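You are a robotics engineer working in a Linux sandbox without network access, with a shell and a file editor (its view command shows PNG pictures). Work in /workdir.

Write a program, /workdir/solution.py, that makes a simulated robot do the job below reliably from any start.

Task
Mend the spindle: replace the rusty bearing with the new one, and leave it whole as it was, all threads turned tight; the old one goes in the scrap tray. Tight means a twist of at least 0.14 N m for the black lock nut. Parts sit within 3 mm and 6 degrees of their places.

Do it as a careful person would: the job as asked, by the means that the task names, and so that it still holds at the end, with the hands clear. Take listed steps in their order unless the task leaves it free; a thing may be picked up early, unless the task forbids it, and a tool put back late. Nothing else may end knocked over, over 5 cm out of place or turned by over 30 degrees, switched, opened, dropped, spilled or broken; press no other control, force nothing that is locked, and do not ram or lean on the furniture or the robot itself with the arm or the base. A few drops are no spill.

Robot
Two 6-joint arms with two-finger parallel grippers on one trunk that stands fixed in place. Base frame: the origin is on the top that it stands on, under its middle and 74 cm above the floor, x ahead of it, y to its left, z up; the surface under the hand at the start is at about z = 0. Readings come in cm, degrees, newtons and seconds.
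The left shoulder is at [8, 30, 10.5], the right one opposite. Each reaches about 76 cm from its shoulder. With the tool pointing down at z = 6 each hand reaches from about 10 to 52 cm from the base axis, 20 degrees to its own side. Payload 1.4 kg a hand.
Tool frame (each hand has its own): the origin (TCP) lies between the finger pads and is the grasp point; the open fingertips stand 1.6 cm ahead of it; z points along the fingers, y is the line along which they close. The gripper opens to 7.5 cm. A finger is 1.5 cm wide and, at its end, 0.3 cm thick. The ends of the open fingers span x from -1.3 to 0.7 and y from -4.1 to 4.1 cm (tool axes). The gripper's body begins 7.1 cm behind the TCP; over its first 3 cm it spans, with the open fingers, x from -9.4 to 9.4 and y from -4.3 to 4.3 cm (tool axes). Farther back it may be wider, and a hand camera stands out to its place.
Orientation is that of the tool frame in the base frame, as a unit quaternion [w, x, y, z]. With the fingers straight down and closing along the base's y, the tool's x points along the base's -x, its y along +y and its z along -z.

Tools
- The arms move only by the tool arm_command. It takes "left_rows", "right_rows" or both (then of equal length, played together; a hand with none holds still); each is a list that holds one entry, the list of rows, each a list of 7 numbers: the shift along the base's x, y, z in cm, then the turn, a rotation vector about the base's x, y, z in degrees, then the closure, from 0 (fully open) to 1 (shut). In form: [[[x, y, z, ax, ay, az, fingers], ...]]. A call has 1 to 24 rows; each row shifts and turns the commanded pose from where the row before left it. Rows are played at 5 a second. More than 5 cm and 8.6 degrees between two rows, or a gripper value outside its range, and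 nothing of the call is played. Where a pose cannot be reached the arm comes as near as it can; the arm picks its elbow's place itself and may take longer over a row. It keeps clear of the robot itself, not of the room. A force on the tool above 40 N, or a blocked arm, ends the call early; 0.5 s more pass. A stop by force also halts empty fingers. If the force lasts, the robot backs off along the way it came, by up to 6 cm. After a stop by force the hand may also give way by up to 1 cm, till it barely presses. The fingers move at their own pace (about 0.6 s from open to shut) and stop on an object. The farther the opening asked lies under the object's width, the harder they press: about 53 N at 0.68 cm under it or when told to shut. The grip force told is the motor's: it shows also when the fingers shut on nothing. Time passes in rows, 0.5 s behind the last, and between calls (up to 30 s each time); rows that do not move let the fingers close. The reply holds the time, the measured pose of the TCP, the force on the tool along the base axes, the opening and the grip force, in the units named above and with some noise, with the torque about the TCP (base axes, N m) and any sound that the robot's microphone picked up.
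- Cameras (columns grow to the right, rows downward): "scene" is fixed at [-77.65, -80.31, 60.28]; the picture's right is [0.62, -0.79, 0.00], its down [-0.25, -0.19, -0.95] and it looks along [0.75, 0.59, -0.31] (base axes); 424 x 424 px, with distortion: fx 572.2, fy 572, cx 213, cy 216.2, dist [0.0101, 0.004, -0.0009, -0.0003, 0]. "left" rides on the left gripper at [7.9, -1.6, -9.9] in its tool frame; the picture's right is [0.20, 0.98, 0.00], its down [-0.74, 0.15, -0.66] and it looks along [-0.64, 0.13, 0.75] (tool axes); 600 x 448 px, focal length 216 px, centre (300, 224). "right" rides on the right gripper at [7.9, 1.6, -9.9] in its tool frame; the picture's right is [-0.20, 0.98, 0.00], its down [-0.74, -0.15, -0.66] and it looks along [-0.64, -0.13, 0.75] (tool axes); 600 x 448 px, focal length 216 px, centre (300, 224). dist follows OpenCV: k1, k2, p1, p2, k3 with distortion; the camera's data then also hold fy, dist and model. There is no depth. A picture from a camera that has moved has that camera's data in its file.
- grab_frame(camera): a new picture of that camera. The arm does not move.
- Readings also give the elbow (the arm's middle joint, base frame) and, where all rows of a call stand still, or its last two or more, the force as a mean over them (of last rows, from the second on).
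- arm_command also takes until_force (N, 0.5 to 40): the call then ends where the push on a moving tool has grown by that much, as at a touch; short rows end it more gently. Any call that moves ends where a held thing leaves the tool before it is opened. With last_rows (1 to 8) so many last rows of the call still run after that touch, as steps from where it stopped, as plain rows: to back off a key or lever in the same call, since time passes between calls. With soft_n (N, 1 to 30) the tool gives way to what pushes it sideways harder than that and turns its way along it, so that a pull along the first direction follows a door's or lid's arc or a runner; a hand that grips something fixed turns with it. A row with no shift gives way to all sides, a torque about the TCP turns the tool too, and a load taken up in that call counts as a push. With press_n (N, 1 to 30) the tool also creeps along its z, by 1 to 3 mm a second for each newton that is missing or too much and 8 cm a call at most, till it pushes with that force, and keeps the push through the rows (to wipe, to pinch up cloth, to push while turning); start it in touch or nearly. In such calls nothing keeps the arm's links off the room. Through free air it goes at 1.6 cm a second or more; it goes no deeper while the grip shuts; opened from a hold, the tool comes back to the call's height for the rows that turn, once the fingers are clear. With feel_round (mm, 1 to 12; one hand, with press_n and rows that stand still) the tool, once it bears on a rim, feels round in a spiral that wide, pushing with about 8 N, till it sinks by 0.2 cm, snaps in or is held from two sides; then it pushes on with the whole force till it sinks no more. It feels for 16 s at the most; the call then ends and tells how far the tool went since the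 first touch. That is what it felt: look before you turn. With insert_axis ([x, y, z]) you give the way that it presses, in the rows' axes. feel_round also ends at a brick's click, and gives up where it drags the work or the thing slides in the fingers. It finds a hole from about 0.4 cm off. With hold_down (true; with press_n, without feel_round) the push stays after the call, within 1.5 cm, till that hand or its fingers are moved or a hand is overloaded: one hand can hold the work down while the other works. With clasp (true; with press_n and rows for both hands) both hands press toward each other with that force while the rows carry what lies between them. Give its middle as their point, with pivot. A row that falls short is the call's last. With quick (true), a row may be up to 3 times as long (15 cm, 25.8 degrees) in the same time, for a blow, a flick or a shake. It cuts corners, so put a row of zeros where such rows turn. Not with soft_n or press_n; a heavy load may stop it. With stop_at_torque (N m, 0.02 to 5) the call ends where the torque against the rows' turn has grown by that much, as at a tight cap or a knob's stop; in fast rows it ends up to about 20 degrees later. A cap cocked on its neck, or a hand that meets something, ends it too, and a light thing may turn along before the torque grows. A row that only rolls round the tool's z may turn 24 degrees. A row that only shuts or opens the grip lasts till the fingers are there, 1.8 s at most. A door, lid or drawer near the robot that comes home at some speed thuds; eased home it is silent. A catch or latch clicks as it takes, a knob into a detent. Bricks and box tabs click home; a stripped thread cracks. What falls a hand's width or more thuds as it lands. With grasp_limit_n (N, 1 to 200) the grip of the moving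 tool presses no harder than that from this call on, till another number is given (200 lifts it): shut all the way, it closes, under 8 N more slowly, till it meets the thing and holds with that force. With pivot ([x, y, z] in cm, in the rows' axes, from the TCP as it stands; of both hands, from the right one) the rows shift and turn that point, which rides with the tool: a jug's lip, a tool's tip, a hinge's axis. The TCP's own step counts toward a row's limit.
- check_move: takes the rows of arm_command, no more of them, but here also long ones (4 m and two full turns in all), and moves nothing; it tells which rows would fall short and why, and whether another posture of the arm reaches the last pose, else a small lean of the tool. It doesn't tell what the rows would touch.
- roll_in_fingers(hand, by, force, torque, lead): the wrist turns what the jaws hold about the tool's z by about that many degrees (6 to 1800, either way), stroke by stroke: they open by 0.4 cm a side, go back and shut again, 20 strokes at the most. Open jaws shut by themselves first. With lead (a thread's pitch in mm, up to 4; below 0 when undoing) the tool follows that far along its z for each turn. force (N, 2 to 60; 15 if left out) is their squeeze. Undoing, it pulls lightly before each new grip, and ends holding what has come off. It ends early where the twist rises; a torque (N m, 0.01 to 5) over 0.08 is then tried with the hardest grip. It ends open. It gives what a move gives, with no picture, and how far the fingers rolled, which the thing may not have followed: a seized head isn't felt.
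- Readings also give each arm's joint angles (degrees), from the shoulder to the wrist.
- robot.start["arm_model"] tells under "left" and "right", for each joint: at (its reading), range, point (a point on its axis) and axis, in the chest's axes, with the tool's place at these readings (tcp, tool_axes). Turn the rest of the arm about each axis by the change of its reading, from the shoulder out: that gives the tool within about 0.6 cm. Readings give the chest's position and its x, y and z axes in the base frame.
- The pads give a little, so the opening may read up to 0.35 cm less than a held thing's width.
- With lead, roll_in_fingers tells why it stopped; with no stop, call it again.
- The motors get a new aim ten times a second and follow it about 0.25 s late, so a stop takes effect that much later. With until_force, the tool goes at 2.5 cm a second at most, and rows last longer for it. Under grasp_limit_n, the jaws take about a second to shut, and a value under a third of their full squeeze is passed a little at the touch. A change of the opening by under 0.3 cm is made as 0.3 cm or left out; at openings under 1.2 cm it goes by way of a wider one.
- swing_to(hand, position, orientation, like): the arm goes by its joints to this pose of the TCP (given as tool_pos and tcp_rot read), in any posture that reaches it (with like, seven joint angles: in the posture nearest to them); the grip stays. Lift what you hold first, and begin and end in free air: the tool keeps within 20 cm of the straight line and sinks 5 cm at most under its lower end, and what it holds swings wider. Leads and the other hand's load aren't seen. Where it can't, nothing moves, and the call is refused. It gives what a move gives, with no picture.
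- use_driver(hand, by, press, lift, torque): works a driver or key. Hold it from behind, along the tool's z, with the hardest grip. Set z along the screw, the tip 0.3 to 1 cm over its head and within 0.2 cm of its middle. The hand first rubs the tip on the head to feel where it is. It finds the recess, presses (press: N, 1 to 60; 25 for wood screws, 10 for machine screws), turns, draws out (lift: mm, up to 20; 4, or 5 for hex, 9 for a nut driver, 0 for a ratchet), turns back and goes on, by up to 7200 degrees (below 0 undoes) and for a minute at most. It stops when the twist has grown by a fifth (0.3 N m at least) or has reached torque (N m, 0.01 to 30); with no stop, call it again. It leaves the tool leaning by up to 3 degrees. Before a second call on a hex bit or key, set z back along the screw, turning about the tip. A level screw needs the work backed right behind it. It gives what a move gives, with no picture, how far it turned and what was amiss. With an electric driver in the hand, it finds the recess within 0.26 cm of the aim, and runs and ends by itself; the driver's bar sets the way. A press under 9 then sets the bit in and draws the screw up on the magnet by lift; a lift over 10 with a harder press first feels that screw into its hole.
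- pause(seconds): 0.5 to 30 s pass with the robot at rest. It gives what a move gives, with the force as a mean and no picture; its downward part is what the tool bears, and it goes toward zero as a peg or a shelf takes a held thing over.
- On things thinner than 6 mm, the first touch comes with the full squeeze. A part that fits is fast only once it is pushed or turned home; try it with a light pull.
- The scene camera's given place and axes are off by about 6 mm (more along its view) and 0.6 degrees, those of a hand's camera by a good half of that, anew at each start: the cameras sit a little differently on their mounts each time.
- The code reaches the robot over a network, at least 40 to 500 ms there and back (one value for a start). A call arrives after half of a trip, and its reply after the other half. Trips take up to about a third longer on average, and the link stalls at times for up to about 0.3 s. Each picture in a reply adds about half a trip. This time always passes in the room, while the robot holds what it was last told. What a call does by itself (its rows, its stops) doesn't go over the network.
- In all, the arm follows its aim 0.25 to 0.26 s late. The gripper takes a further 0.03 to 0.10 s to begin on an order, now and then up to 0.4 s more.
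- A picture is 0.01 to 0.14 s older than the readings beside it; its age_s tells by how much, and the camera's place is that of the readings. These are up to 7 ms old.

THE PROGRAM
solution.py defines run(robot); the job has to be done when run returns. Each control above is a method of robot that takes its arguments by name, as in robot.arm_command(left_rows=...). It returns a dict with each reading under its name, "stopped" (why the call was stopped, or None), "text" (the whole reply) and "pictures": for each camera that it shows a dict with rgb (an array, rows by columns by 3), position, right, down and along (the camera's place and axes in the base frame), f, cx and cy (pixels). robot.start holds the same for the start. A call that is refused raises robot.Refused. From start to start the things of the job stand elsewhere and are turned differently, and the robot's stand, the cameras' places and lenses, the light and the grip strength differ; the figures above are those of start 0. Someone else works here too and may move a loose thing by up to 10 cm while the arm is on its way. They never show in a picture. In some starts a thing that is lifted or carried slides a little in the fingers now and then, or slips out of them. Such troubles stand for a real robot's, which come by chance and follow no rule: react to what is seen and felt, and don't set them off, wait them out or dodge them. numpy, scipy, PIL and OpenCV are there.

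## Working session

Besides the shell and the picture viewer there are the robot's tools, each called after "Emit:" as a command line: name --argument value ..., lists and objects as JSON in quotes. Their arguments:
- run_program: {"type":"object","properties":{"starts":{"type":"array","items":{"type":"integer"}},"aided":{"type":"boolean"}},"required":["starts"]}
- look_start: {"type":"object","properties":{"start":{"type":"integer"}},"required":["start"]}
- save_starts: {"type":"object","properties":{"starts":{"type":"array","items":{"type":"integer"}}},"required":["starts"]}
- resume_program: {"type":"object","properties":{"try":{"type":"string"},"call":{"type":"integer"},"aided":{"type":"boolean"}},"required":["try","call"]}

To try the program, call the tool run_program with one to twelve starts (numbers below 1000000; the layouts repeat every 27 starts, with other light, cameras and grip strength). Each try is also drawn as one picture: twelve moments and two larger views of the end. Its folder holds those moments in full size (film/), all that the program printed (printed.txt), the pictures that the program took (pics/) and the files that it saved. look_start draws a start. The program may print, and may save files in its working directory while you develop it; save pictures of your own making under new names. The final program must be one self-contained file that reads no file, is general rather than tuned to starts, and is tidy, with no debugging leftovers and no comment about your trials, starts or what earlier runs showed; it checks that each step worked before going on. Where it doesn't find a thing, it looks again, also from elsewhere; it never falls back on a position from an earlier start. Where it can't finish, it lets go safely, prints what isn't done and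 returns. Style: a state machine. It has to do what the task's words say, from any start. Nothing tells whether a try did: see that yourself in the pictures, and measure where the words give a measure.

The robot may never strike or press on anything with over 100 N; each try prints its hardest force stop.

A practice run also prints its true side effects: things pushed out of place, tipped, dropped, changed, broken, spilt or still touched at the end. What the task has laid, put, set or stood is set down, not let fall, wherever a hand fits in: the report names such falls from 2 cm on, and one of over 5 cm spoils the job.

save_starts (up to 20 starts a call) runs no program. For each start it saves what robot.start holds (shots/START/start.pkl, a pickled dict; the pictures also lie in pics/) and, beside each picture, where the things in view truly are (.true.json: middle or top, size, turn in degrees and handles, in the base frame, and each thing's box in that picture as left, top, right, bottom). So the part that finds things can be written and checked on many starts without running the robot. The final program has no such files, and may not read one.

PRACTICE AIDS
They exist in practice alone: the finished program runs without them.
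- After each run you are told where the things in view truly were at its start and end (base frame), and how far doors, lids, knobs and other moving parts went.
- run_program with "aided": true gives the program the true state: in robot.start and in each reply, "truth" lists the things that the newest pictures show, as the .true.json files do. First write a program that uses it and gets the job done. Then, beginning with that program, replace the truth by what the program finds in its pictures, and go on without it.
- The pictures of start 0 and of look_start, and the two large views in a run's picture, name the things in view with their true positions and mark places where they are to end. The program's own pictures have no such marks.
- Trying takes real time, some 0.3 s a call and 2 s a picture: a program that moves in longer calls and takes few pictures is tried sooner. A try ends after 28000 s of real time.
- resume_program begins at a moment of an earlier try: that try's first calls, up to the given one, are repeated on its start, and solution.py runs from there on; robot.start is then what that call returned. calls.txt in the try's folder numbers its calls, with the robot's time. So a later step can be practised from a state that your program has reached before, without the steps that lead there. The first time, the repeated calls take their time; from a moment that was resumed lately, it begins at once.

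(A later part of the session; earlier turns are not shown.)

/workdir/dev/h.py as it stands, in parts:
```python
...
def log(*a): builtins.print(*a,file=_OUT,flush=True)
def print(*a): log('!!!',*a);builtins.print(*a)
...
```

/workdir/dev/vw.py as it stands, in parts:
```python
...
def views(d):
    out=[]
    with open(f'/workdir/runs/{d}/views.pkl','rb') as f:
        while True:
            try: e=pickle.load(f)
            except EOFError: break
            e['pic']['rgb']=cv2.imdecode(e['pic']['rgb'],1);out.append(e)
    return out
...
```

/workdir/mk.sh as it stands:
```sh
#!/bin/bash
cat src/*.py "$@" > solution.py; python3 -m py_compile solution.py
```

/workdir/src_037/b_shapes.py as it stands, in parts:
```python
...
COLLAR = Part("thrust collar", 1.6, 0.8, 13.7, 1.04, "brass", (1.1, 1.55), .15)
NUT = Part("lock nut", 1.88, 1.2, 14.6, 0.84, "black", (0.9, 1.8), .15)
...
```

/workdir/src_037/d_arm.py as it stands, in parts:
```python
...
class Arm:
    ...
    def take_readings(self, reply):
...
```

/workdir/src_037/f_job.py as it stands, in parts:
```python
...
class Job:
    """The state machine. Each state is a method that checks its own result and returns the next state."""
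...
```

Emit:
run_program --starts '[96,97,98,99,100,101,102,103,104,105,106,107]'

```text
start 96: the program ran to its end; ended at 996 s after 489 calls; force stops 0; side effects: none; picture: runs/037_start96/film.png
truly, at the start (base frame, cm): new bearing middle [16.0, 13.8, 0.7], turned -159.0 degrees; steel spacer sleeve middle [14.0, -5.0, 9.3], turned -90.0 degrees; red bearing middle [14.0, -5.0, 10.6], turned -90.0 degrees; black flinger ring middle [14.0, -5.0, 11.7], turned -90.0 degrees; toothed pulley middle [14.0, -5.0, 12.9], turned -90.0 degrees; brass thrust collar middle [14.0, -5.0, 14.1], turned -90.0 degrees; black lock nut middle [14.0, -5.0, 15.2], turned -90.0 degrees; rusty bearing middle [14.0, -5.0, 7.9], turned -90.0 degrees; scrap top [21.0, -35.0, 0.4], turned -90.0 degrees; oil can middle [47.0, 40.0, 9.3], turned -90.0 degrees; scrap tray middle [21.0, -35.0, 1.5], turned -90.0 degrees; yellow-marked valve body middle [34.5, -53.0, 2.5], turned -90.0 degrees; leaflet middle [44.7, 0.4, 13.3], turned -90.0 degrees
truly, at the end (base frame, cm): new bearing middle [14.0, -5.0, 7.9], turned 163.0 degrees; steel spacer sleeve middle [14.0, -5.0, 9.3], turned -91.0 degrees; red bearing middle [14.0, -5.0, 10.6], turned -92.0 degrees; black flinger ring middle [14.0, -5.0, 11.7], turned -92.0 degrees; toothed pulley middle [14.0, -5.0, 12.9], turned -92.0 degrees; brass thrust collar middle [14.0, -5.0, 14.1], turned -93.0 degrees; black lock nut middle [14.0, -5.0, 15.2], turned 165.0 degrees; rusty bearing middle [20.5, -35.1, 1.1], turned 142.0 degrees; scrap top [21.0, -35.0, 0.4], turned -90.0 degrees; scrap tray middle [21.0, -35.0, 1.5], turned -90.0 degrees; oil can middle [47.0, 40.0, 9.3], turned -90.0 degrees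; yellow-marked valve body middle [34.5, -53.0, 2.5], turned -90.0 degrees; leaflet middle [44.7, 0.4, 13.3], turned -90.0 degrees
The spindle is mended and the rusty bearing is in the scrap tray.

start 97: the program ran to its end; ended at 837 s after 492 calls; force stops 0; side effects: none; picture: runs/037_start97/film.png
truly, at the start (base frame, cm): new bearing middle [20.6, 15.5, 0.7], turned -5.0 degrees; steel spacer sleeve middle [14.0, 5.0, 9.3], turned -90.0 degrees; red bearing middle [14.0, 5.0, 10.6], turned -90.0 degrees; black flinger ring middle [14.0, 5.0, 11.7], turned -90.0 degrees; toothed pulley middle [14.0, 5.0, 12.9], turned -90.0 degrees; brass thrust collar middle [14.0, 5.0, 14.1], turned -90.0 degrees; black lock nut middle [14.0, 5.0, 15.2], turned -90.0 degrees; rusty bearing middle [14.0, 5.0, 7.9], turned -90.0 degrees; scrap top [21.0, -25.0, 0.4], turned -90.0 degrees; yellow-marked valve body middle [34.5, -43.0, 2.5], turned -90.0 degrees; oil can middle [47.0, 50.0, 9.3], turned -90.0 degrees; scrap tray middle [21.0, -25.0, 1.5], turned -90.0 degrees; leaflet middle [47.4, -0.3, 13.3], turned -92.0 degrees
truly, at the end (base frame, cm): new bearing middle [14.0, 5.0, 7.9], turned -53.0 degrees; steel spacer sleeve middle [14.0, 5.0, 9.3], turned -90.0 degrees; red bearing middle [14.0, 5.0, 10.6], turned -87.0 degrees; black flinger ring middle [14.0, 5.0, 11.7], turned -84.0 degrees; toothed pulley middle [14.0, 5.0, 12.9], turned -54.0 degrees; brass thrust collar middle [14.0, 5.0, 14.1], turned -49.0 degrees; black lock nut middle [14.0, 5.0, 15.2], turned 149.0 degrees; rusty bearing middle [20.9, -25.2, 1.1], turned 176.0 degrees; scrap top [21.0, -25.0, 0.4], turned -90.0 degrees; scrap tray middle [21.0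, -25.0, 1.5], turned -90.0 degrees; yellow-marked valve body middle [34.5, -43.0, 2.5], turned -90.0 degrees; oil can middle [47.0, 50.0, 9.3], turned -90.0 degrees; leaflet middle [47.4, -0.3, 13.3], turned -92.0 degrees
pick: the left arm was stopped on its way
The spindle is mended and the rusty bearing is in the scrap tray.

start 98: the program ran to its end; ended at 910 s after 512 calls; force stops 0; side effects: none; picture: runs/037_start98/film.png
truly, at the start (base frame, cm): toothed pulley middle [14.0, -5.0, 12.9], turned -90.0 degrees; black lock nut middle [14.0, -5.0, 15.2], turned -90.0 degrees; rusty bearing middle [14.0, -5.0, 7.9], turned -90.0 degrees; oil can middle [47.0, 40.0, 9.3], turned -90.0 degrees; scrap tray middle [21.0, -35.0, 1.5], turned -90.0 degrees; yellow-marked valve body middle [34.5, -53.0, 2.5], turned -90.0 degrees; leaflet middle [33.3, -2.7, 13.3], turned -89.0 degrees
truly, at the end (base frame, cm): new bearing middle [14.0, -5.0, 7.9], turned -40.0 degrees; steel spacer sleeve middle [14.0, -5.0, 9.3], turned -92.0 degrees; red bearing middle [14.0, -5.0, 10.6], turned -91.0 degrees; black flinger ring middle [14.0, -5.0, 11.7], turned -91.0 degrees; toothed pulley middle [14.0, -5.0, 12.9], turned -91.0 degrees; brass thrust collar middle [14.0, -5.0, 14.1], turned -92.0 degrees; black lock nut middle [14.0, -5.0, 15.2], turned 150.0 degrees; rusty bearing middle [20.8, -35.2, 1.1], turned 157.0 degrees; scrap top [21.0, -35.0, 0.4], turned -90.0 degrees; scrap tray middle [21.0, -35.0, 1.5], turned -90.0 degrees; leaflet middle [33.3, -2.7, 13.3], turned -89.0 degrees; yellow-marked valve body middle [34.5, -53.0, 2.5], turned -90.0 degrees
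The spindle is mended and the rusty bearing is in the scrap tray.

start 99: the program ran to its end; ended at 873 s after 500 calls; force stops 0; side effects: none; picture: runs/037_start99/film.png
truly, at the start (base frame, cm): new bearing middle [16.1, 15.1, 0.7], turned -17.0 degrees; steel spacer sleeve middle [14.0, -5.0, 9.3], turned -90.0 degrees; red bearing middle [14.0, -5.0, 10.6], turned -90.0 degrees; black flinger ring middle [14.0, -5.0, 11.7], turned -90.0 degrees; toothed pulley middle [14.0, -5.0, 12.9], turned -90.0 degrees; brass thrust collar middle [14.0, -5.0, 14.1], turned -90.0 degrees; black lock nut middle [14.0, -5.0, 15.2], turned -90.0 degrees; rusty bearing middle [14.0, -5.0, 7.9], turned -90.0 degrees; scrap top [21.0, -35.0, 0.4], turned -90.0 degrees; oil can middle [47.0, 40.0, 9.3], turned -90.0 degrees; scrap tray middle [21.0, -35.0, 1.5], turned -90.0 degrees; leaflet middle [46.2, -9.5, 13.3], turned -82.0 degrees; yellow-marked valve body middle [34.5, -53.0, 2.5], turned -90.0 degrees
truly, at the end (base frame, cm): new bearing middle [14.0, -5.0, 7.9], turned -60.0 degrees; steel spacer sleeve middle [14.0, -5.0, 9.3], turned -91.0 degrees; red bearing middle [14.0, -5.0, 10.6], turned -89.0 degrees; black flinger ring middle [14.0, -5.0, 11.7], turned -89.0 degrees; toothed pulley middle [14.0, -5.0, 12.9], turned -89.0 degrees; brass thrust collar middle [14.0, -5.0, 14.1], turned -89.0 degrees; black lock nut middle [14.0, -5.0, 15.2], turned 161.0 degrees; rusty bearing middle [20.5, -35.0, 1.1], turned 142.0 degrees; scrap top [21.0, -35.0, 0.4], turned -90.0 degrees; scrap tray middle [21.0, -35.0, 1.5], turned -90.0 degrees; oil can middle [47.0, 40.0, 9.3], turned -90.0 degrees; leaflet middle [46.2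, -9.5, 13.3], turned -82.0 degrees; yellow-marked valve body middle [34.5, -53.0, 2.5], turned -90.0 degrees
The spindle is mended and the rusty bearing is in the scrap tray.

start 100: the program ran to its end; ended at 876 s after 506 calls; force stops 0; side effects: none; picture: runs/037_start100/film.png
truly, at the start (base frame, cm): steel spacer sleeve middle [14.0, -5.0, 9.3], turned -90.0 degrees; red bearing middle [14.0, -5.0, 10.6], turned -90.0 degrees; black flinger ring middle [14.0, -5.0, 11.7], turned -90.0 degrees; toothed pulley middle [14.0, -5.0, 12.9], turned -90.0 degrees; brass thrust collar middle [14.0, -5.0, 14.1], turned -90.0 degrees; black lock nut middle [14.0, -5.0, 15.2], turned -90.0 degrees; rusty bearing middle [14.0, -5.0, 7.9], turned -90.0 degrees; scrap top [21.0, -35.0, 0.4], turned -90.0 degrees; oil can middle [47.0, 40.0, 9.3], turned -90.0 degrees; scrap tray middle [21.0, -35.0, 1.5], turned -90.0 degrees; yellow-marked valve body middle [34.5, -53.0, 2.5], turned -90.0 degrees; leaflet middle [46.3, -3.9, 13.3], turned -96.0 degrees
truly, at the end (base frame, cm): new bearing middle [14.0, -5.0, 7.9], turned 160.0 degrees; steel spacer sleeve middle [14.0, -5.0, 9.3], turned -91.0 degrees; red bearing middle [14.0, -5.0, 10.6], turned -92.0 degrees; black flinger ring middle [14.0, -5.0, 11.7], turned -92.0 degrees; toothed pulley middle [14.0, -5.0, 12.9], turned -92.0 degrees; brass thrust collar middle [14.0, -5.0, 14.1], turned -92.0 degrees; black lock nut middle [14.0, -5.0, 15.2], turned 165.0 degrees; rusty bearing middle [20.8, -35.1, 1.1], turned 155.0 degrees; scrap top [21.0, -35.0, 0.4], turned -90.0 degrees; scrap tray middle [21.0, -35.0, 1.5], turned -90.0 degrees; oil can middle [47.0, 40.0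, 9.3], turned -90.0 degrees; yellow-marked valve body middle [34.5, -53.0, 2.5], turned -90.0 degrees; leaflet middle [46.3, -3.9, 13.3], turned -96.0 degrees
The spindle is mended and the rusty bearing is in the scrap tray.

start 101: the program ran to its end; ended at 1087 s after 527 calls; force stops 0; side effects: none; picture: runs/037_start101/film.png
truly, at the start (base frame, cm): new bearing middle [16.6, 23.5, 0.7], turned 79.0 degrees; steel spacer sleeve middle [14.0, 5.0, 9.3], turned -90.0 degrees; red bearing middle [14.0, 5.0, 10.6], turned -90.0 degrees; black flinger ring middle [14.0, 5.0, 11.7], turned -90.0 degrees; toothed pulley middle [14.0, 5.0, 12.9], turned -90.0 degrees; brass thrust collar middle [14.0, 5.0, 14.1], turned -90.0 degrees; black lock nut middle [14.0, 5.0, 15.2], turned -90.0 degrees; rusty bearing middle [14.0, 5.0, 7.9], turned -90.0 degrees; scrap top [21.0, -25.0, 0.4], turned -90.0 degrees; scrap tray middle [21.0, -25.0, 1.5], turned -90.0 degrees; yellow-marked valve body middle [34.5, -43.0, 2.5], turned -90.0 degrees; oil can middle [47.0, 50.0, 9.3], turned -90.0 degrees; leaflet middle [44.7, -6.6, 13.3], turned -78.0 degrees
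truly, at the end (base frame, cm): new bearing middle [14.0, 5.0, 7.9], turned 1.0 degrees; black flinger ring middle [14.0, 5.0, 11.7], turned -92.0 degrees; toothed pulley middle [14.0, 5.0, 12.9], turned -92.0 degrees; brass thrust collar middle [14.0, 5.0, 14.1], turned -92.0 degrees; black lock nut middle [14.0, 5.0, 15.2], turned 167.0 degrees; rusty bearing middle [20.7, -25.3, 1.1], turned 176.0 degrees; scrap top [21.0, -25.0, 0.4], turned -90.0 degrees; scrap tray middle [21.0, -25.0, 1.5], turned -90.0 degrees; yellow-marked valve body middle [34.5, -43.0, 2.5], turned -90.0 degrees; oil can middle [47.0, 50.0, 9.3], turned -90.0 degrees; leaflet middle [44.7, -6.6, 13.3], turned -78.0 degrees
The spindle is mended and the rusty bearing is in the scrap tray.

start 102: the program ran to its end; ended at 935 s after 522 calls; force stops 0; side effects: none; picture: runs/037_start102/film.png
truly, at the start (base frame, cm): steel spacer sleeve middle [14.0, 5.0, 9.3], turned -90.0 degrees; red bearing middle [14.0, 5.0, 10.6], turned -90.0 degrees; black flinger ring middle [14.0, 5.0, 11.7], turned -90.0 degrees; toothed pulley middle [14.0, 5.0, 12.9], turned -90.0 degrees; brass thrust collar middle [14.0, 5.0, 14.1], turned -90.0 degrees; black lock nut middle [14.0, 5.0, 15.2], turned -90.0 degrees; rusty bearing middle [14.0, 5.0, 7.9], turned -90.0 degrees; scrap top [21.0, -25.0, 0.4], turned -90.0 degrees; yellow-marked valve body middle [34.5, -43.0, 2.5], turned -90.0 degrees; oil can middle [47.0, 50.0, 9.3], turned -90.0 degrees; leaflet middle [46.4, 9.0, 13.3], turned -102.0 degrees; scrap tray middle [21.0, -25.0, 1.5], turned -90.0 degrees
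truly, at the end (base frame, cm): new bearing middle [14.0, 5.0, 7.9], turned -4.0 degrees; steel spacer sleeve middle [14.0, 5.0, 9.3], turned -89.0 degrees; red bearing middle [14.0, 5.0, 10.6], turned -88.0 degrees; black flinger ring middle [14.0, 5.0, 11.7], turned -88.0 degrees; toothed pulley middle [14.0, 5.0, 12.9], turned -88.0 degrees; brass thrust collar middle [14.0, 5.0, 14.1], turned -86.0 degrees; black lock nut middle [14.0, 5.0, 15.2], turned -49.0 degrees; rusty bearing middle [21.2, -25.2, 1.1], turned 179.0 degrees; scrap top [21.0, -25.0, 0.4], turned -90.0 degrees; scrap tray middle [21.0, -25.0, 1.5], turned -90.0 degrees; yellow-marked valve body middle [34.5, -43.0, 2.5], turned -90.0 degrees; leaflet middle [46.4, 9.0, 13.3], turned -102.0 degrees; oil can middle [47.0, 50.0, 9.3], turned -90.0 degrees
pick: the red bearing is not where it was
The spindle is mended and the rusty bearing is in the scrap tray.

start 103: the program ran to its end; ended at 1002 s after 499 calls; force stops 0; side effects: rj body1 was pushed out of place; picture: runs/037_start103/film.png
truly, at the start (base frame, cm): new bearing middle [23.7, 15.6, 0.7], turned -34.0 degrees; steel spacer sleeve middle [14.0, 5.0, 9.3], turned -90.0 degrees; red bearing middle [14.0, 5.0, 10.6], turned -90.0 degrees; black flinger ring middle [14.0, 5.0, 11.7], turned -90.0 degrees; toothed pulley middle [14.0, 5.0, 12.9], turned -90.0 degrees; brass thrust collar middle [14.0, 5.0, 14.1], turned -90.0 degrees; black lock nut middle [14.0, 5.0, 15.2], turned -90.0 degrees; rusty bearing middle [14.0, 5.0, 7.9], turned -90.0 degrees; scrap top [21.0, -25.0, 0.4], turned -90.0 degrees; yellow-marked valve body middle [34.5, -43.0, 2.5], turned -90.0 degrees; leaflet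 middle [41.6, 13.9, 13.3], turned -93.0 degrees; scrap tray middle [21.0, -25.0, 1.5], turned -90.0 degrees; oil can middle [47.0, 50.0, 9.3], turned -90.0 degrees
truly, at the end (base frame, cm): new bearing middle [14.0, 5.0, 7.9], turned -66.0 degrees; steel spacer sleeve middle [14.0, 5.0, 9.3], turned -91.0 degrees; red bearing middle [14.0, 5.0, 10.6], turned -2.0 degrees; black flinger ring middle [14.0, 5.0, 11.7], turned -87.0 degrees; toothed pulley middle [14.0, 5.0, 12.9], turned -83.0 degrees; brass thrust collar middle [24.0, 28.7, 1.6], turned -88.0 degrees; black lock nut middle [26.5, 43.3, 0.6], turned -92.0 degrees; rusty bearing middle [20.3, -25.5, 1.1], turned 175.0 degrees; scrap top [21.0, -25.0, 0.4], turned -90.0 degrees; scrap tray middle [21.0, -25.0, 1.5], turned -90.0 degrees; yellow-marked valve body middle [33.0, -41.8, 2.5], turned -53.0 degrees; leaflet middle [41.6, 13.9, 13.3], turned -93.0 degrees; oil can middle [47.0, 50.0, 9.3], turned -90.0 degrees
put_on: the left arm was stopped on its way
pick: the toothed pulley is not where it was
put_on: the left arm was stopped on its way
pick: the fingers missed the thrust collar
pick: the thrust collar is not where it was
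pick: the thrust collar is not where it was
pick: the fingers missed the thrust collar
pick: the thrust collar is not where it was
pick: the thrust collar is not where it was
Not done: the thrust collar is not on the spindle; the lock nut is not on the spindle; the lock nut has not been tightened.

start 104: the program ran to its end; ended at 908 s after 525 calls; force stops 0; side effects: none; picture: runs/037_start104/film.png
truly, at the start (base frame, cm): new bearing middle [15.6, 17.4, 0.7], turned -16.0 degrees; steel spacer sleeve middle [14.0, 5.0, 9.3], turned -90.0 degrees; red bearing middle [14.0, 5.0, 10.6], turned -90.0 degrees; black flinger ring middle [14.0, 5.0, 11.7], turned -90.0 degrees; toothed pulley middle [14.0, 5.0, 12.9], turned -90.0 degrees; brass thrust collar middle [14.0, 5.0, 14.1], turned -90.0 degrees; black lock nut middle [14.0, 5.0, 15.2], turned -90.0 degrees; rusty bearing middle [14.0, 5.0, 7.9], turned -90.0 degrees; scrap top [21.0, -25.0, 0.4], turned -90.0 degrees; yellow-marked valve body middle [34.5, -43.0, 2.5], turned -90.0 degrees; oil can middle [47.0, 50.0, 9.3], turned -90.0 degrees; scrap tray middle [21.0, -25.0, 1.5], turned -90.0 degrees; leaflet middle [43.2, 0.3, 13.3], turned -83.0 degrees
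truly, at the end (base frame, cm): new bearing middle [14.0, 5.0, 7.9], turned -56.0 degrees; black flinger ring middle [14.0, 5.0, 11.7], turned -89.0 degrees; toothed pulley middle [14.0, 5.0, 12.9], turned -95.0 degrees; brass thrust collar middle [14.0, 5.0, 14.1], turned -90.0 degrees; black lock nut middle [14.0, 5.0, 15.2], turned 175.0 degrees; rusty bearing middle [20.6, -25.1, 1.1], turned 177.0 degrees; scrap top [21.0, -25.0, 0.4], turned -90.0 degrees; scrap tray middle [21.0, -25.0, 1.5], turned -90.0 degrees; yellow-marked valve body middle [34.5, -43.0, 2.5], turned -90.0 degrees; oil can middle [47.0, 50.0, 9.3], turned -90.0 degrees; leaflet middle [43.2, 0.3, 13.3], turned -83.0 degrees
pick: the toothed pulley has left the fingers
pick: the lock nut has left the fingers
The spindle is mended and the rusty bearing is in the scrap tray.

start 105: the program ran to its end; ended at 924 s after 544 calls; force stops 0; side effects: none; picture: runs/037_start105/film.png
truly, at the start (base frame, cm): new bearing middle [12.7, 13.6, 0.7], turned -10.0 degrees; steel spacer sleeve middle [14.0, -5.0, 9.3], turned -90.0 degrees; red bearing middle [14.0, -5.0, 10.6], turned -90.0 degrees; black flinger ring middle [14.0, -5.0, 11.7], turned -90.0 degrees; toothed pulley middle [14.0, -5.0, 12.9], turned -90.0 degrees; black lock nut middle [14.0, -5.0, 15.2], turned -90.0 degrees; rusty bearing middle [14.0, -5.0, 7.9], turned -90.0 degrees; oil can middle [47.0, 40.0, 9.3], turned -90.0 degrees; scrap tray middle [21.0, -35.0, 1.5], turned -90.0 degrees; yellow-marked valve body middle [34.5, -53.0, 2.5], turned -90.0 degrees; leaflet middle [37.5, 3.3, 13.3], turned -90.0 degrees
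truly, at the end (base frame, cm): new bearing middle [14.0, -5.0, 7.9], turned -41.0 degrees; steel spacer sleeve middle [14.0, -5.0, 9.3], turned -89.0 degrees; red bearing middle [14.0, -5.0, 10.6], turned -102.0 degrees; black flinger ring middle [14.0, -5.0, 11.7], turned -102.0 degrees; toothed pulley middle [14.0, -5.0, 12.9], turned -97.0 degrees; brass thrust collar middle [14.0, -5.0, 14.1], turned -97.0 degrees; black lock nut middle [14.0, -5.0, 15.2], turned 167.0 degrees; rusty bearing middle [20.7, -35.2, 1.1], turned 155.0 degrees; scrap top [21.0, -35.0, 0.4], turned -90.0 degrees; scrap tray middle [21.0, -35.0, 1.5], turned -90.0 degrees; oil can middle [47.0, 40.0, 9.3], turned -90.0 degrees; yellow-marked valve body middle [34.5, -53.0, 2.5], turned -90.0 degrees; leaflet middle [37.5, 3.3, 13.3], turned -90.0 degrees
The spindle is mended and the rusty bearing is in the scrap tray.

start 106: the program ran to its end; ended at 868 s after 518 calls; force stops 0; side effects: none; picture: runs/037_start106/film.png
truly, at the start (base frame, cm): new bearing middle [16.1, 23.9, 0.7], turned 75.0 degrees; steel spacer sleeve middle [14.0, 5.0, 9.3], turned -90.0 degrees; red bearing middle [14.0, 5.0, 10.6], turned -90.0 degrees; black flinger ring middle [14.0, 5.0, 11.7], turned -90.0 degrees; toothed pulley middle [14.0, 5.0, 12.9], turned -90.0 degrees; brass thrust collar middle [14.0, 5.0, 14.1], turned -90.0 degrees; black lock nut middle [14.0, 5.0, 15.2], turned -90.0 degrees; rusty bearing middle [14.0, 5.0, 7.9], turned -90.0 degrees; scrap top [21.0, -25.0, 0.4], turned -90.0 degrees; yellow-marked valve body middle [34.5, -43.0, 2.5], turned -90.0 degrees; leaflet middle [41.6, 14.6, 13.3], turned -99.0 degrees; scrap tray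 middle [21.0, -25.0, 1.5], turned -90.0 degrees; oil can middle [47.0, 50.0, 9.3], turned -90.0 degrees
truly, at the end (base frame, cm): new bearing middle [14.0, 5.0, 7.9], turned -1.0 degrees; steel spacer sleeve middle [14.0, 5.0, 9.3], turned -90.0 degrees; red bearing middle [14.0, 5.0, 10.6], turned -89.0 degrees; black flinger ring middle [14.0, 5.0, 11.7], turned -89.0 degrees; toothed pulley middle [14.0, 5.0, 12.9], turned -89.0 degrees; brass thrust collar middle [14.0, 5.0, 14.1], turned -90.0 degrees; black lock nut middle [14.0, 5.0, 15.2], turned -60.0 degrees; rusty bearing middle [20.7, -25.3, 1.1], turned 178.0 degrees; scrap top [21.0, -25.0, 0.4], turned -90.0 degrees; scrap tray middle [21.0, -25.0, 1.5], turned -90.0 degrees; yellow-marked valve body middle [34.5, -43.0, 2.5], turned -90.0 degrees; leaflet middle [41.6, 14.6, 13.3], turned -99.0 degrees; oil can middle [47.0, 50.0, 9.3], turned -90.0 degrees
The spindle is mended and the rusty bearing is in the scrap tray.

start 107: the program ran to its end; ended at 896 s after 512 calls; force stops 0; side effects: none; picture: runs/037_start107/film.png
truly, at the start (base frame, cm): new bearing middle [28.0, 19.4, 0.7], turned 155.0 degrees; steel spacer sleeve middle [14.0, -5.0, 9.3], turned -90.0 degrees; red bearing middle [14.0, -5.0, 10.6], turned -90.0 degrees; black flinger ring middle [14.0, -5.0, 11.7], turned -90.0 degrees; toothed pulley middle [14.0, -5.0, 12.9], turned -90.0 degrees; brass thrust collar middle [14.0, -5.0, 14.1], turned -90.0 degrees; black lock nut middle [14.0, -5.0, 15.2], turned -90.0 degrees; rusty bearing middle [14.0, -5.0, 7.9], turned -90.0 degrees; scrap top [21.0, -35.0, 0.4], turned -90.0 degrees; oil can middle [47.0, 40.0, 9.3], turned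 -90.0 degrees; scrap tray middle [21.0, -35.0, 1.5], turned -90.0 degrees; leaflet middle [44.9, -17.1, 13.3], turned -101.0 degrees; yellow-marked valve body middle [34.5, -53.0, 2.5], turned -90.0 degrees
truly, at the end (base frame, cm): new bearing middle [14.0, -5.0, 7.9], turned 103.0 degrees; steel spacer sleeve middle [14.0, -5.0, 9.3], turned -91.0 degrees; red bearing middle [14.0, -5.0, 10.6], turned -92.0 degrees; black flinger ring middle [14.0, -5.0, 11.7], turned -91.0 degrees; toothed pulley middle [14.0, -5.0, 12.9], turned -91.0 degrees; brass thrust collar middle [14.0, -5.0, 14.1], turned -92.0 degrees; black lock nut middle [14.0, -5.0, 15.2], turned 168.0 degrees; rusty bearing middle [20.9, -34.9, 1.1], turned 137.0 degrees; scrap top [21.0, -35.0, 0.4], turned -90.0 degrees; scrap tray middle [21.0, -35.0, 1.5], turned -90.0 degrees; leaflet middle [44.9, -17.1, 13.3], turned -101.0 degrees; oil can middle [47.0, 40.0, 9.3], turned -90.0 degrees; yellow-marked valve body middle [34.5, -53.0, 2.5], turned -90.0 degrees
The spindle is mended and the rusty bearing is in the scrap tray.
```

View /workdir/runs/037_start103/film.png

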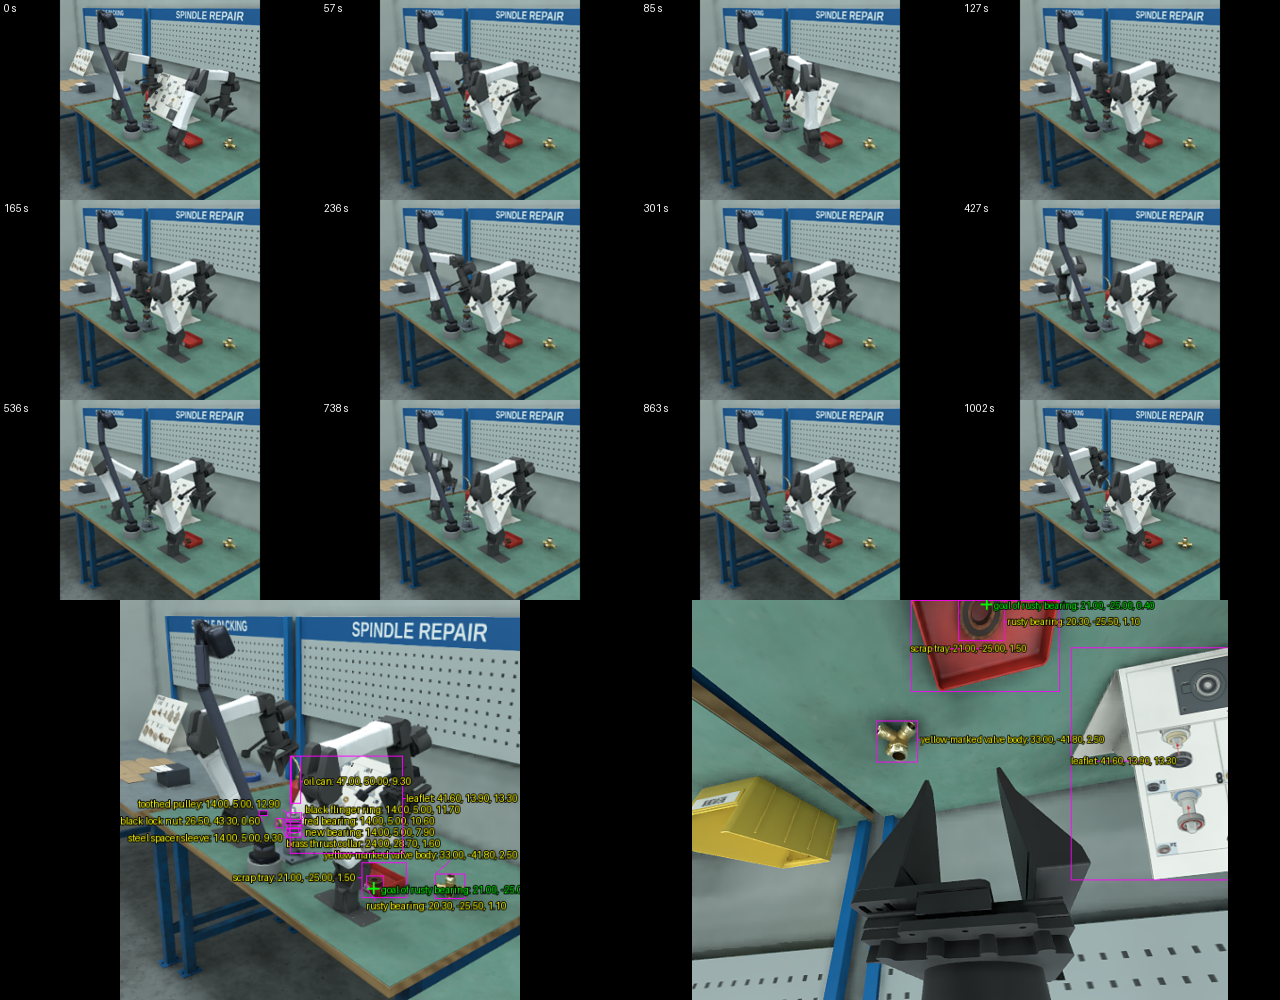

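```bash
cd /workdir; ls runs/037_start103 runs/037_start103/pics | head -30; ls runs/037_start103/pics | wc -l; cut -c1-220 runs/037_start103/calls.txt | head -8; grep -n -i "stop\|left the" runs/037_start103/calls.txt | cut -c1-250 | head -40
```

```text
runs/037_start103:
calls.txt
film
film.png
pics
printed.txt
solution.py

runs/037_start103/pics:
000_left.json
000_left.png
000_right.json
000_right.png
000_scene.json
000_scene.png
011_left.json
011_left.png
014_left.json
014_left.png
017_left.json
017_left.png
019_left.json
019_left.png
022_left.json
022_left.png
024_left.json
024_left.png
027_left.json
027_left.png
029_left.json
246
1 1.9 s arm_command
2 5.6 s arm_command
3 7.5 s arm_command
4 9.5 s arm_command
5 12.4 s arm_command
6 14.3 s arm_command
7 18.1 s arm_command
8 18.5 s grab_frame
```

```bash
cd /workdir; ls runs/037_start103/pics/*.png | sed 's/.*\///; s/.png//' | tail -62 | tr '\n' ' '; cat > dev/mp.py <<'E'
import sys,glob,cv2,numpy as np
run=sys.argv[1];ims=[]
for n in sys.argv[2:]:
    f=glob.glob('runs/%s/pics/%03d_*.png'%(run,int(n)))[0];im=cv2.imread(f)
    cv2.putText(im,f.split('/')[-1],(5,20),0,.6,(0,255,255),2);ims.append(im)
k=3 if len(ims)>4 else 2
while len(ims)%k: ims.append(ims[0]*0)
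M=np.vstack([np.hstack(ims[i:i+k]) for i in range(0,len(ims),k)])
cv2.imwrite('/tmp/v.png',M)
E
```

```text
265_left 268_left 273_left 275_left 281_left 298_left 302_left 305_left 314_left 317_left 321_left 336_left 340_left 342_left 348_left 352_left 355_left 357_left 363_left 367_left 371_left 384_left 389_left 391_left 396_left 399_left 404_left 416_left 420_left 424_left 427_left 429_left 434_left 438_left 441_left 453_left 457_left 459_left 465_left 469_left 471_left 473_left 475_left 477_left 479_left 481_left 484_right 487_right 490_right 492_right 506_right 508_right 512_right 515_right 519_right 523_right 525_right 538_right 540_right 544_right 547_right 549_right 
```

```bash
cd /workdir; python3 dev/mp.py 037_start103 459 465 469 475 477 487 490 492 508
```

```text
(no output)
```

View /tmp/v.png

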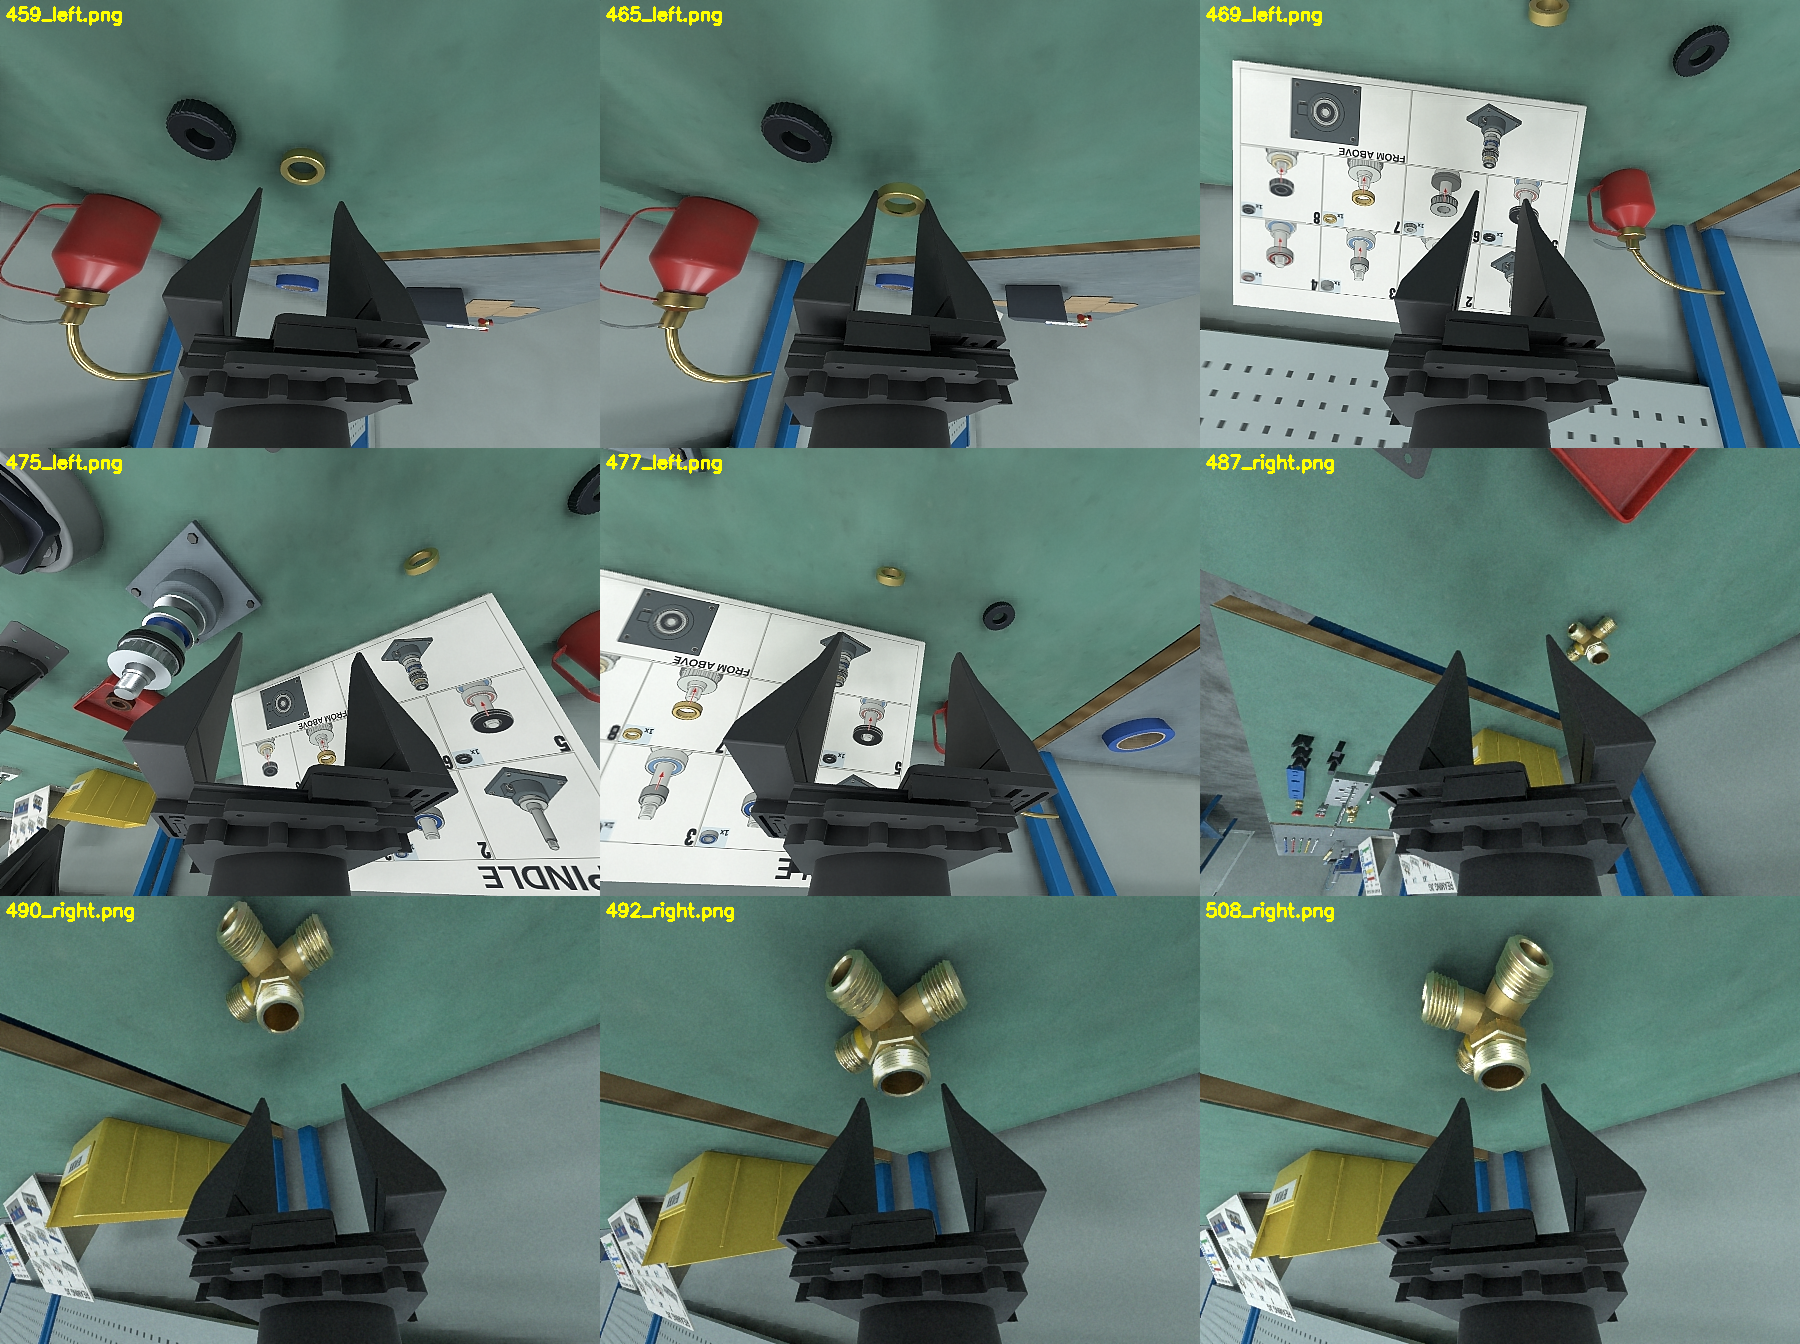

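```bash
cd /workdir; ./mk.sh dev/h.py; cat dev/vw.py dev/x1.py dev/x2.py dev/t_fall2.py; ls runs | grep -E "^03[3-7]" | tr '\n' ' '
```

```text
exec(open('/workdir/dev/load.py').read())
def views(d):
    out=[]
    with open(f'/workdir/runs/{d}/views.pkl','rb') as f:
        while True:
            try: e=pickle.load(f)
            except EOFError: break
            e['pic']['rgb']=cv2.imdecode(e['pic']['rgb'],1);out.append(e)
    return out
PARTS={p.name:p for p in MENDED+[RUSTY]}
def mkview(e):
    load=e['load'] and Load(PARTS[e['load'][0]],Pose(*e['load'][1:]))
    return View(e['pic'],Pose(*e['cam']),Pose(*e['mount']),e['w'],load)
if __name__=='__main__' and len(sys.argv)>2:
    vs=views(sys.argv[1]);ns=[int(a) for a in sys.argv[2:]]
    cv2.imwrite('/tmp/v.png',tile([crop(e['pic']['rgb'],0,0,600,448,1,label='%d %s %s'%(e['n'],e['hand'],e['state'])) for e in vs if e['n'] in ns],2 if len(ns)<5 else 3))

RESUME='/workdir/runs/026_start65/ck_439.pkl'
Job.screw=lambda j:log('SCREW')

import random
_travel=Arm.travel
def travel(a,goal):
    key=(G['state'],a.load and a.load.part.name)
    if a.load and G['state'] in ('park','put_on','scrap') and key not in G.setdefault('dropped',set()):
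        G['dropped'].add(key)
        rng=G.setdefault('rng',random.Random(str(a.robot.start['left_tool_pos'])+str(a.robot.start['left_wrist_force'])))
        path=a.paced(a.leading(a.route(a.stops_to(goal))),3.2)
        k=rng.randrange(1,len(path)+1)
        if k>18: a.play(path[:k-10],rest=0);path=path[k-10:];k=10
        rows=a.rows((path+path[-1:]*3)[:k+2])
        for r in rows[-3:]: r[6]=max(0,1-(2*a.load.part.radius+.9)/7.5)
        r=a.robot.arm_command(**{a.hand+'_rows':[rows[-24:]]});a.take_readings(r);a.command=a.q.copy()
        a.opening=2*a.load.part.radius+.9
        log('   DROP',a.robot.n,key,k,len(path),where(a))
        a.robot.pause(seconds=1.5)
        T={}
        for c in (a.hand,'scene'):
            for t in a.robot.grab_frame(camera=c).get('truth') or []:
                if TN[key[1]] in t['name'] and 'centre' in t: T=t
        log('   LANDED',key[1],T.get('centre'),T.get('tilt'),'S',a.calibration.x[:2])
        raise Trouble('dropped')
    return _travel(a,goal)
Arm.travel=travel
Job.screw=lambda j:log('SCREW')
import pickle
R=pickle.load(open('/tmp/fall.pkl','rb'));print(len(R))
best={}
for r in R:
    if r[3] and r[7]>best.get(r[:3],(0,)*9)[7]: best[r[:3]]=r
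print('run part n true Ttilt tilt rate sup isl ins col dist p other')
for r in best.values(): print(*r)
print('FALSE')
best={}
for r in R:
    if not r[3] and r[6]>.6 and r[7]>.6 and r[8]>0 and r[9]>.6 and r[10]<.12 and r[7]>best.get(r[:3],(0,)*9)[7]: best[r[:3]]=r
for r in best.values(): print(*r)
033_start65 034_start65 035_start84 035_start85 035_start86 035_start87 035_start88 035_start89 035_start90 035_start91 035_start92 035_start93 035_start94 035_start95 036_start12 036_start15 036_start17 036_start2 036_start20 036_start22 036_start25 036_start4 036_start6 036_start9 037_start100 037_start101 037_start102 037_start103 037_start104 037_start105 037_start106 037_start107 037_start96 037_start97 037_start98 037_start99 
```

Emit:
run_program --starts '[103]' --aided true

```text
start 103: the program ran to its end; ended at 1092 s after 519 calls; force stops 0; side effects: none; picture: runs/038_start103/film.png
truly, at the start (base frame, cm): new bearing middle [23.7, 15.6, 0.7], turned -34.0 degrees; steel spacer sleeve middle [14.0, 5.0, 9.3], turned -90.0 degrees; red bearing middle [14.0, 5.0, 10.6], turned -90.0 degrees; black flinger ring middle [14.0, 5.0, 11.7], turned -90.0 degrees; toothed pulley middle [14.0, 5.0, 12.9], turned -90.0 degrees; brass thrust collar middle [14.0, 5.0, 14.1], turned -90.0 degrees; black lock nut middle [14.0, 5.0, 15.2], turned -90.0 degrees; rusty bearing middle [14.0, 5.0, 7.9], turned -90.0 degrees; scrap top [21.0, -25.0, 0.4], turned -90.0 degrees; yellow-marked valve body middle [34.5, -43.0, 2.5], turned -90.0 degrees; leaflet middle [41.6, 13.9, 13.3], turned -93.0 degrees; scrap tray middle [21.0, -25.0, 1.5], turned -90.0 degrees; oil can middle [47.0, 50.0, 9.3], turned -90.0 degrees
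truly, at the end (base frame, cm): new bearing middle [14.0, 5.0, 7.9], turned -66.0 degrees; steel spacer sleeve middle [14.0, 5.0, 9.3], turned -87.0 degrees; red bearing middle [14.0, 5.0, 10.6], turned -140.0 degrees; black flinger ring middle [14.0, 5.0, 11.7], turned -86.0 degrees; toothed pulley middle [14.0, 5.0, 12.9], turned -84.0 degrees; brass thrust collar middle [14.0, 5.0, 14.1], turned -87.0 degrees; black lock nut middle [14.0, 5.0, 15.2], turned 162.0 degrees; rusty bearing middle [21.1, -25.2, 1.1], turned 177.0 degrees; scrap top [21.0, -25.0, 0.4], turned -90.0 degrees; scrap tray middle [21.0, -25.0, 1.5], turned -90.0 degrees; yellow-marked valve body middle [34.5, -43.0, 2.5], turned -90.0 degrees; leaflet middle [41.6, 13.9, 13.3], turned -93.0 degrees; oil can middle [47.0, 50.0, 9.3], turned -90.0 degrees
park: the left arm was stopped on its way
pick: the toothed pulley has left the fingers
The spindle is mended and the rusty bearing is in the scrap tray.
```

```bash
cd /workdir; wc -l runs/037_start103/calls.txt; sed -n 463,472p runs/037_start103/calls.txt | tr '\n' ';'; echo; grep "^==" runs/038_start103/log.txt | tail -8 | cut -c1-150; ls runs/038_start103/ck_* | sed 's/.*ck_//' | sort -n | tail -8 | tr '\n' ' '; cat dev/load.py; grep -h "LANDED" runs/036_*/log.txt | awk '{print}' | wc -l; for r in runs/036_*; do grep -H -B1 LANDED $r/log.txt | grep -v "^--" | paste - - | sed -E 's/.*036_(start[0-9]+).*DROP ([0-9]+).*LANDED (.*) S .*/\1 \2 \3/' | awk '$NF>6 || /None/ || ($(NF-1)+0)>1.0'; done
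```

```text
499 runs/037_start103/calls.txt
463 947.9 s check_move;464 949.6 s arm_command;465 950.0 s grab_frame;466 952.0 s arm_command;467 953.8 s arm_command;468 955.5 s arm_command;469 955.9 s grab_frame;470 956.7 s check_move;471 958.4 s arm_command;472 958.8 s grab_frame;
== put_on call 381 t 788.2 left ['new', 'spacer', 'red', 'flinger'] rise 0.00 load toothed pulley cpu 49
== pick call 399 t 820.3 left ['new', 'spacer', 'red', 'flinger', 'toothed'] rise 0.00 load None cpu 50
== put_on call 414 t 844.6 left ['new', 'spacer', 'red', 'flinger', 'toothed'] rise 0.00 load thrust collar cpu 51
== pick call 435 t 878.9 left ['new', 'spacer', 'red', 'flinger', 'toothed', 'thrust'] rise 0.00 load None cpu 52
== put_on call 445 t 896.8 left ['new', 'spacer', 'red', 'flinger', 'toothed', 'thrust'] rise 0.00 load lock nut cpu 52
== screw call 460 t 921.9 left ['new', 'spacer', 'red', 'flinger', 'toothed', 'thrust', 'lock'] rise 0.90 load None cpu 53
== tighten call 499 t 1058.8 left ['new', 'spacer', 'red', 'flinger', 'toothed', 'thrust', 'lock'] rise 0.00 load None cpu 55
== finish call 518 t 1088.3 left ['new', 'spacer', 'red', 'flinger', 'toothed', 'thrust', 'lock'] rise 0.00 load None cpu 55
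371.pkl 381.pkl 399.pkl 414.pkl 435.pkl 445.pkl 460.pkl 518.pkl import pickle,glob,sys
exec(''.join(open(f).read() for f in sorted(glob.glob('/workdir/src/*.py'))))
np.set_printoptions(precision=2,suppress=True,linewidth=220)
class Rb:
    def __init__(s,n): s.start=pickle.load(open(f'/workdir/shots/{n}/start.pkl','rb'))
def tile(ims,cols):
    h=max(i.shape[0] for i in ims);w=max(i.shape[1] for i in ims)
    M=np.zeros((h*((len(ims)+cols-1)//cols),w*cols,3),np.uint8)
    for k,i in enumerate(ims): M[h*(k//cols):h*(k//cols)+i.shape[0],w*(k%cols):w*(k%cols)+i.shape[1]]=i
    return M
def crop(rgb,x0,y0,w,h,sc,pts=(),label='',gamma=1):
    x0=int(np.clip(x0,0,rgb.shape[1]-w));y0=int(np.clip(y0,0,rgb.shape[0]-h))
    im=cv2.resize((255*(np.asarray(rgb)[y0:y0+h,x0:x0+w,::-1]/255.)**gamma).astype(np.uint8),None,fx=sc,fy=sc,interpolation=cv2.INTER_CUBIC)
    for u in pts: cv2.circle(im,tuple(int(v) for v in np.round((u-[x0,y0]+.5)*sc-.5)),1,(0,255,255),-1)
    cv2.putText(im,label,(3,12),0,.4,(0,0,255),1)
    return im
76
start12 105 lock nut [21.4, 22.0, 0.6] 180
start12 125 thrust collar [14.0, 5.0, 14.1] 0
start12 163 toothed pulley [2.5, 13.6, 2.3] 90
start12 478 spacer sleeve [14.0, 5.0, 9.3] 0
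start15 98 lock nut [19.0, 13.7, 1.4] 152
start15 121 thrust collar [14.0, -5.0, 14.1] 0
start15 160 toothed pulley [15.6, 9.8, 1.6] 22
start15 211 spacer sleeve [17.5, 7.2, 1.6] 53
start17 110 thrust collar [12.5, 8.0, 0.4] 180
start17 140 toothed pulley None None
start17 162 flinger ring None None
start17 181 red bearing None None
start17 205 spacer sleeve None None
start17 239 rusty bearing None None
start2 107 thrust collar [14.0, -5.0, 14.1] 0
start2 185 red bearing [26.5, 28.1, 0.6] 180
start2 201 spacer sleeve None None
start2 219 rusty bearing None None
start2 281 new bearing None None
runs/036_start2/log.txt-      STOP 301 None ['heard: thud, thud']	runs/036_start2/log.txt:   LANDED new bearing None None S [14.46 -5.54]
start20 118 thrust collar [14.0, 5.0, 14.1] 0
start20 235 spacer sleeve [33.9, 31.2, 0.7] 180
start20 255 rusty bearing [19.9, -24.7, 1.1] 180
start20 286 new bearing [23.7, 18.7, 1.2] 14
start20 430 spacer sleeve [35.0, 25.2, 1.5] 90
runs/036_start22/log.txt-      STOP 92 None ['heard: thud, thud']	runs/036_start22/log.txt:   LANDED lock nut [18.0, 56.9, -73.4] 0 S [14.22  5.04]
start22 173 thrust collar [22.2, 16.5, 1.8] 0
start22 219 flinger ring [11.7, 11.9, 1.4] 23
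start22 275 rusty bearing None None
start22 325 new bearing None None
start25 153 flinger ring [21.3, 42.9, 1.5] 153
start25 172 red bearing [10.4, 13.1, 2.1] 90
start4 111 thrust collar [14.0, -10.0, 14.1] 0
start4 212 spacer sleeve [10.9, 8.6, 1.9] 0
start6 95 lock nut [26.9, 10.1, 0.6] 180
start6 193 spacer sleeve [15.4, 12.2, 1.5] 90
start9 101 thrust collar [12.9, 0.1, 1.6] 0
start9 141 flinger ring [26.3, 22.9, 1.6] 30
```

```bash
cd /workdir; sed -n 405,432p runs/037_start103/calls.txt | tr '\n' ';'; echo; python3 - <<'E'
import sys;sys.argv=['x']
exec(open('/workdir/dev/vw.py').read())
for e in views('036_start12'):
    if e['n']>165 and e['state']=='find_part':
        T=[t for t in e['truth'] or [] if 'pulley' in t['name']]
        if T: print(e['n'],T);break
E
```

```text
405 844.8 s grab_frame;406 845.6 s check_move;407 851.4 s arm_command;408 852.7 s arm_command;409 853.1 s grab_frame;410 855.3 s arm_command;411 855.8 s grab_frame;412 857.5 s arm_command;413 859.7 s arm_command;414 861.4 s arm_command;415 863.3 s arm_command;416 863.7 s grab_frame;417 868.0 s arm_command;418 869.7 s arm_command;419 871.5 s arm_command;420 871.9 s grab_frame;421 876.1 s arm_command;422 876.6 s grab_frame;423 880.2 s arm_command;424 880.6 s grab_frame;425 884.5 s arm_command;426 884.9 s grab_frame;427 888.8 s arm_command;428 889.2 s grab_frame;429 893.1 s arm_command;430 893.5 s grab_frame;431 897.3 s arm_command;432 897.8 s grab_frame;
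169 [{'name': 'toothed pulley', 'centre': [2.5, 13.6, 2.3], 'size': [4.6, 4.6, 1.6], 'yaw': 107.0, 'tilt': 90, 'foot_top_z': [-0.8, 5.4]}]
```

```bash
cd /workdir; cat > dev/x3.py <<'E'

RESUME='/workdir/runs/038_start103/ck_414.pkl'
_restore=restore
def restore(robot,path):
    j=_restore(robot,path)
    for a in (j.left,j.right): a.take_readings(robot.start);a.command=a.q.copy()
    j.bench.places={NUT:np.array([26.5,43.3,0])}
    j.bench.__dict__.setdefault('axes',{})
    j.missing.append(COLLAR);j.arm.load=None
    return j
Job.screw=lambda j:log('SCREW')
E
./mk.sh dev/h.py dev/x3.py
```

```text
(no output)
```

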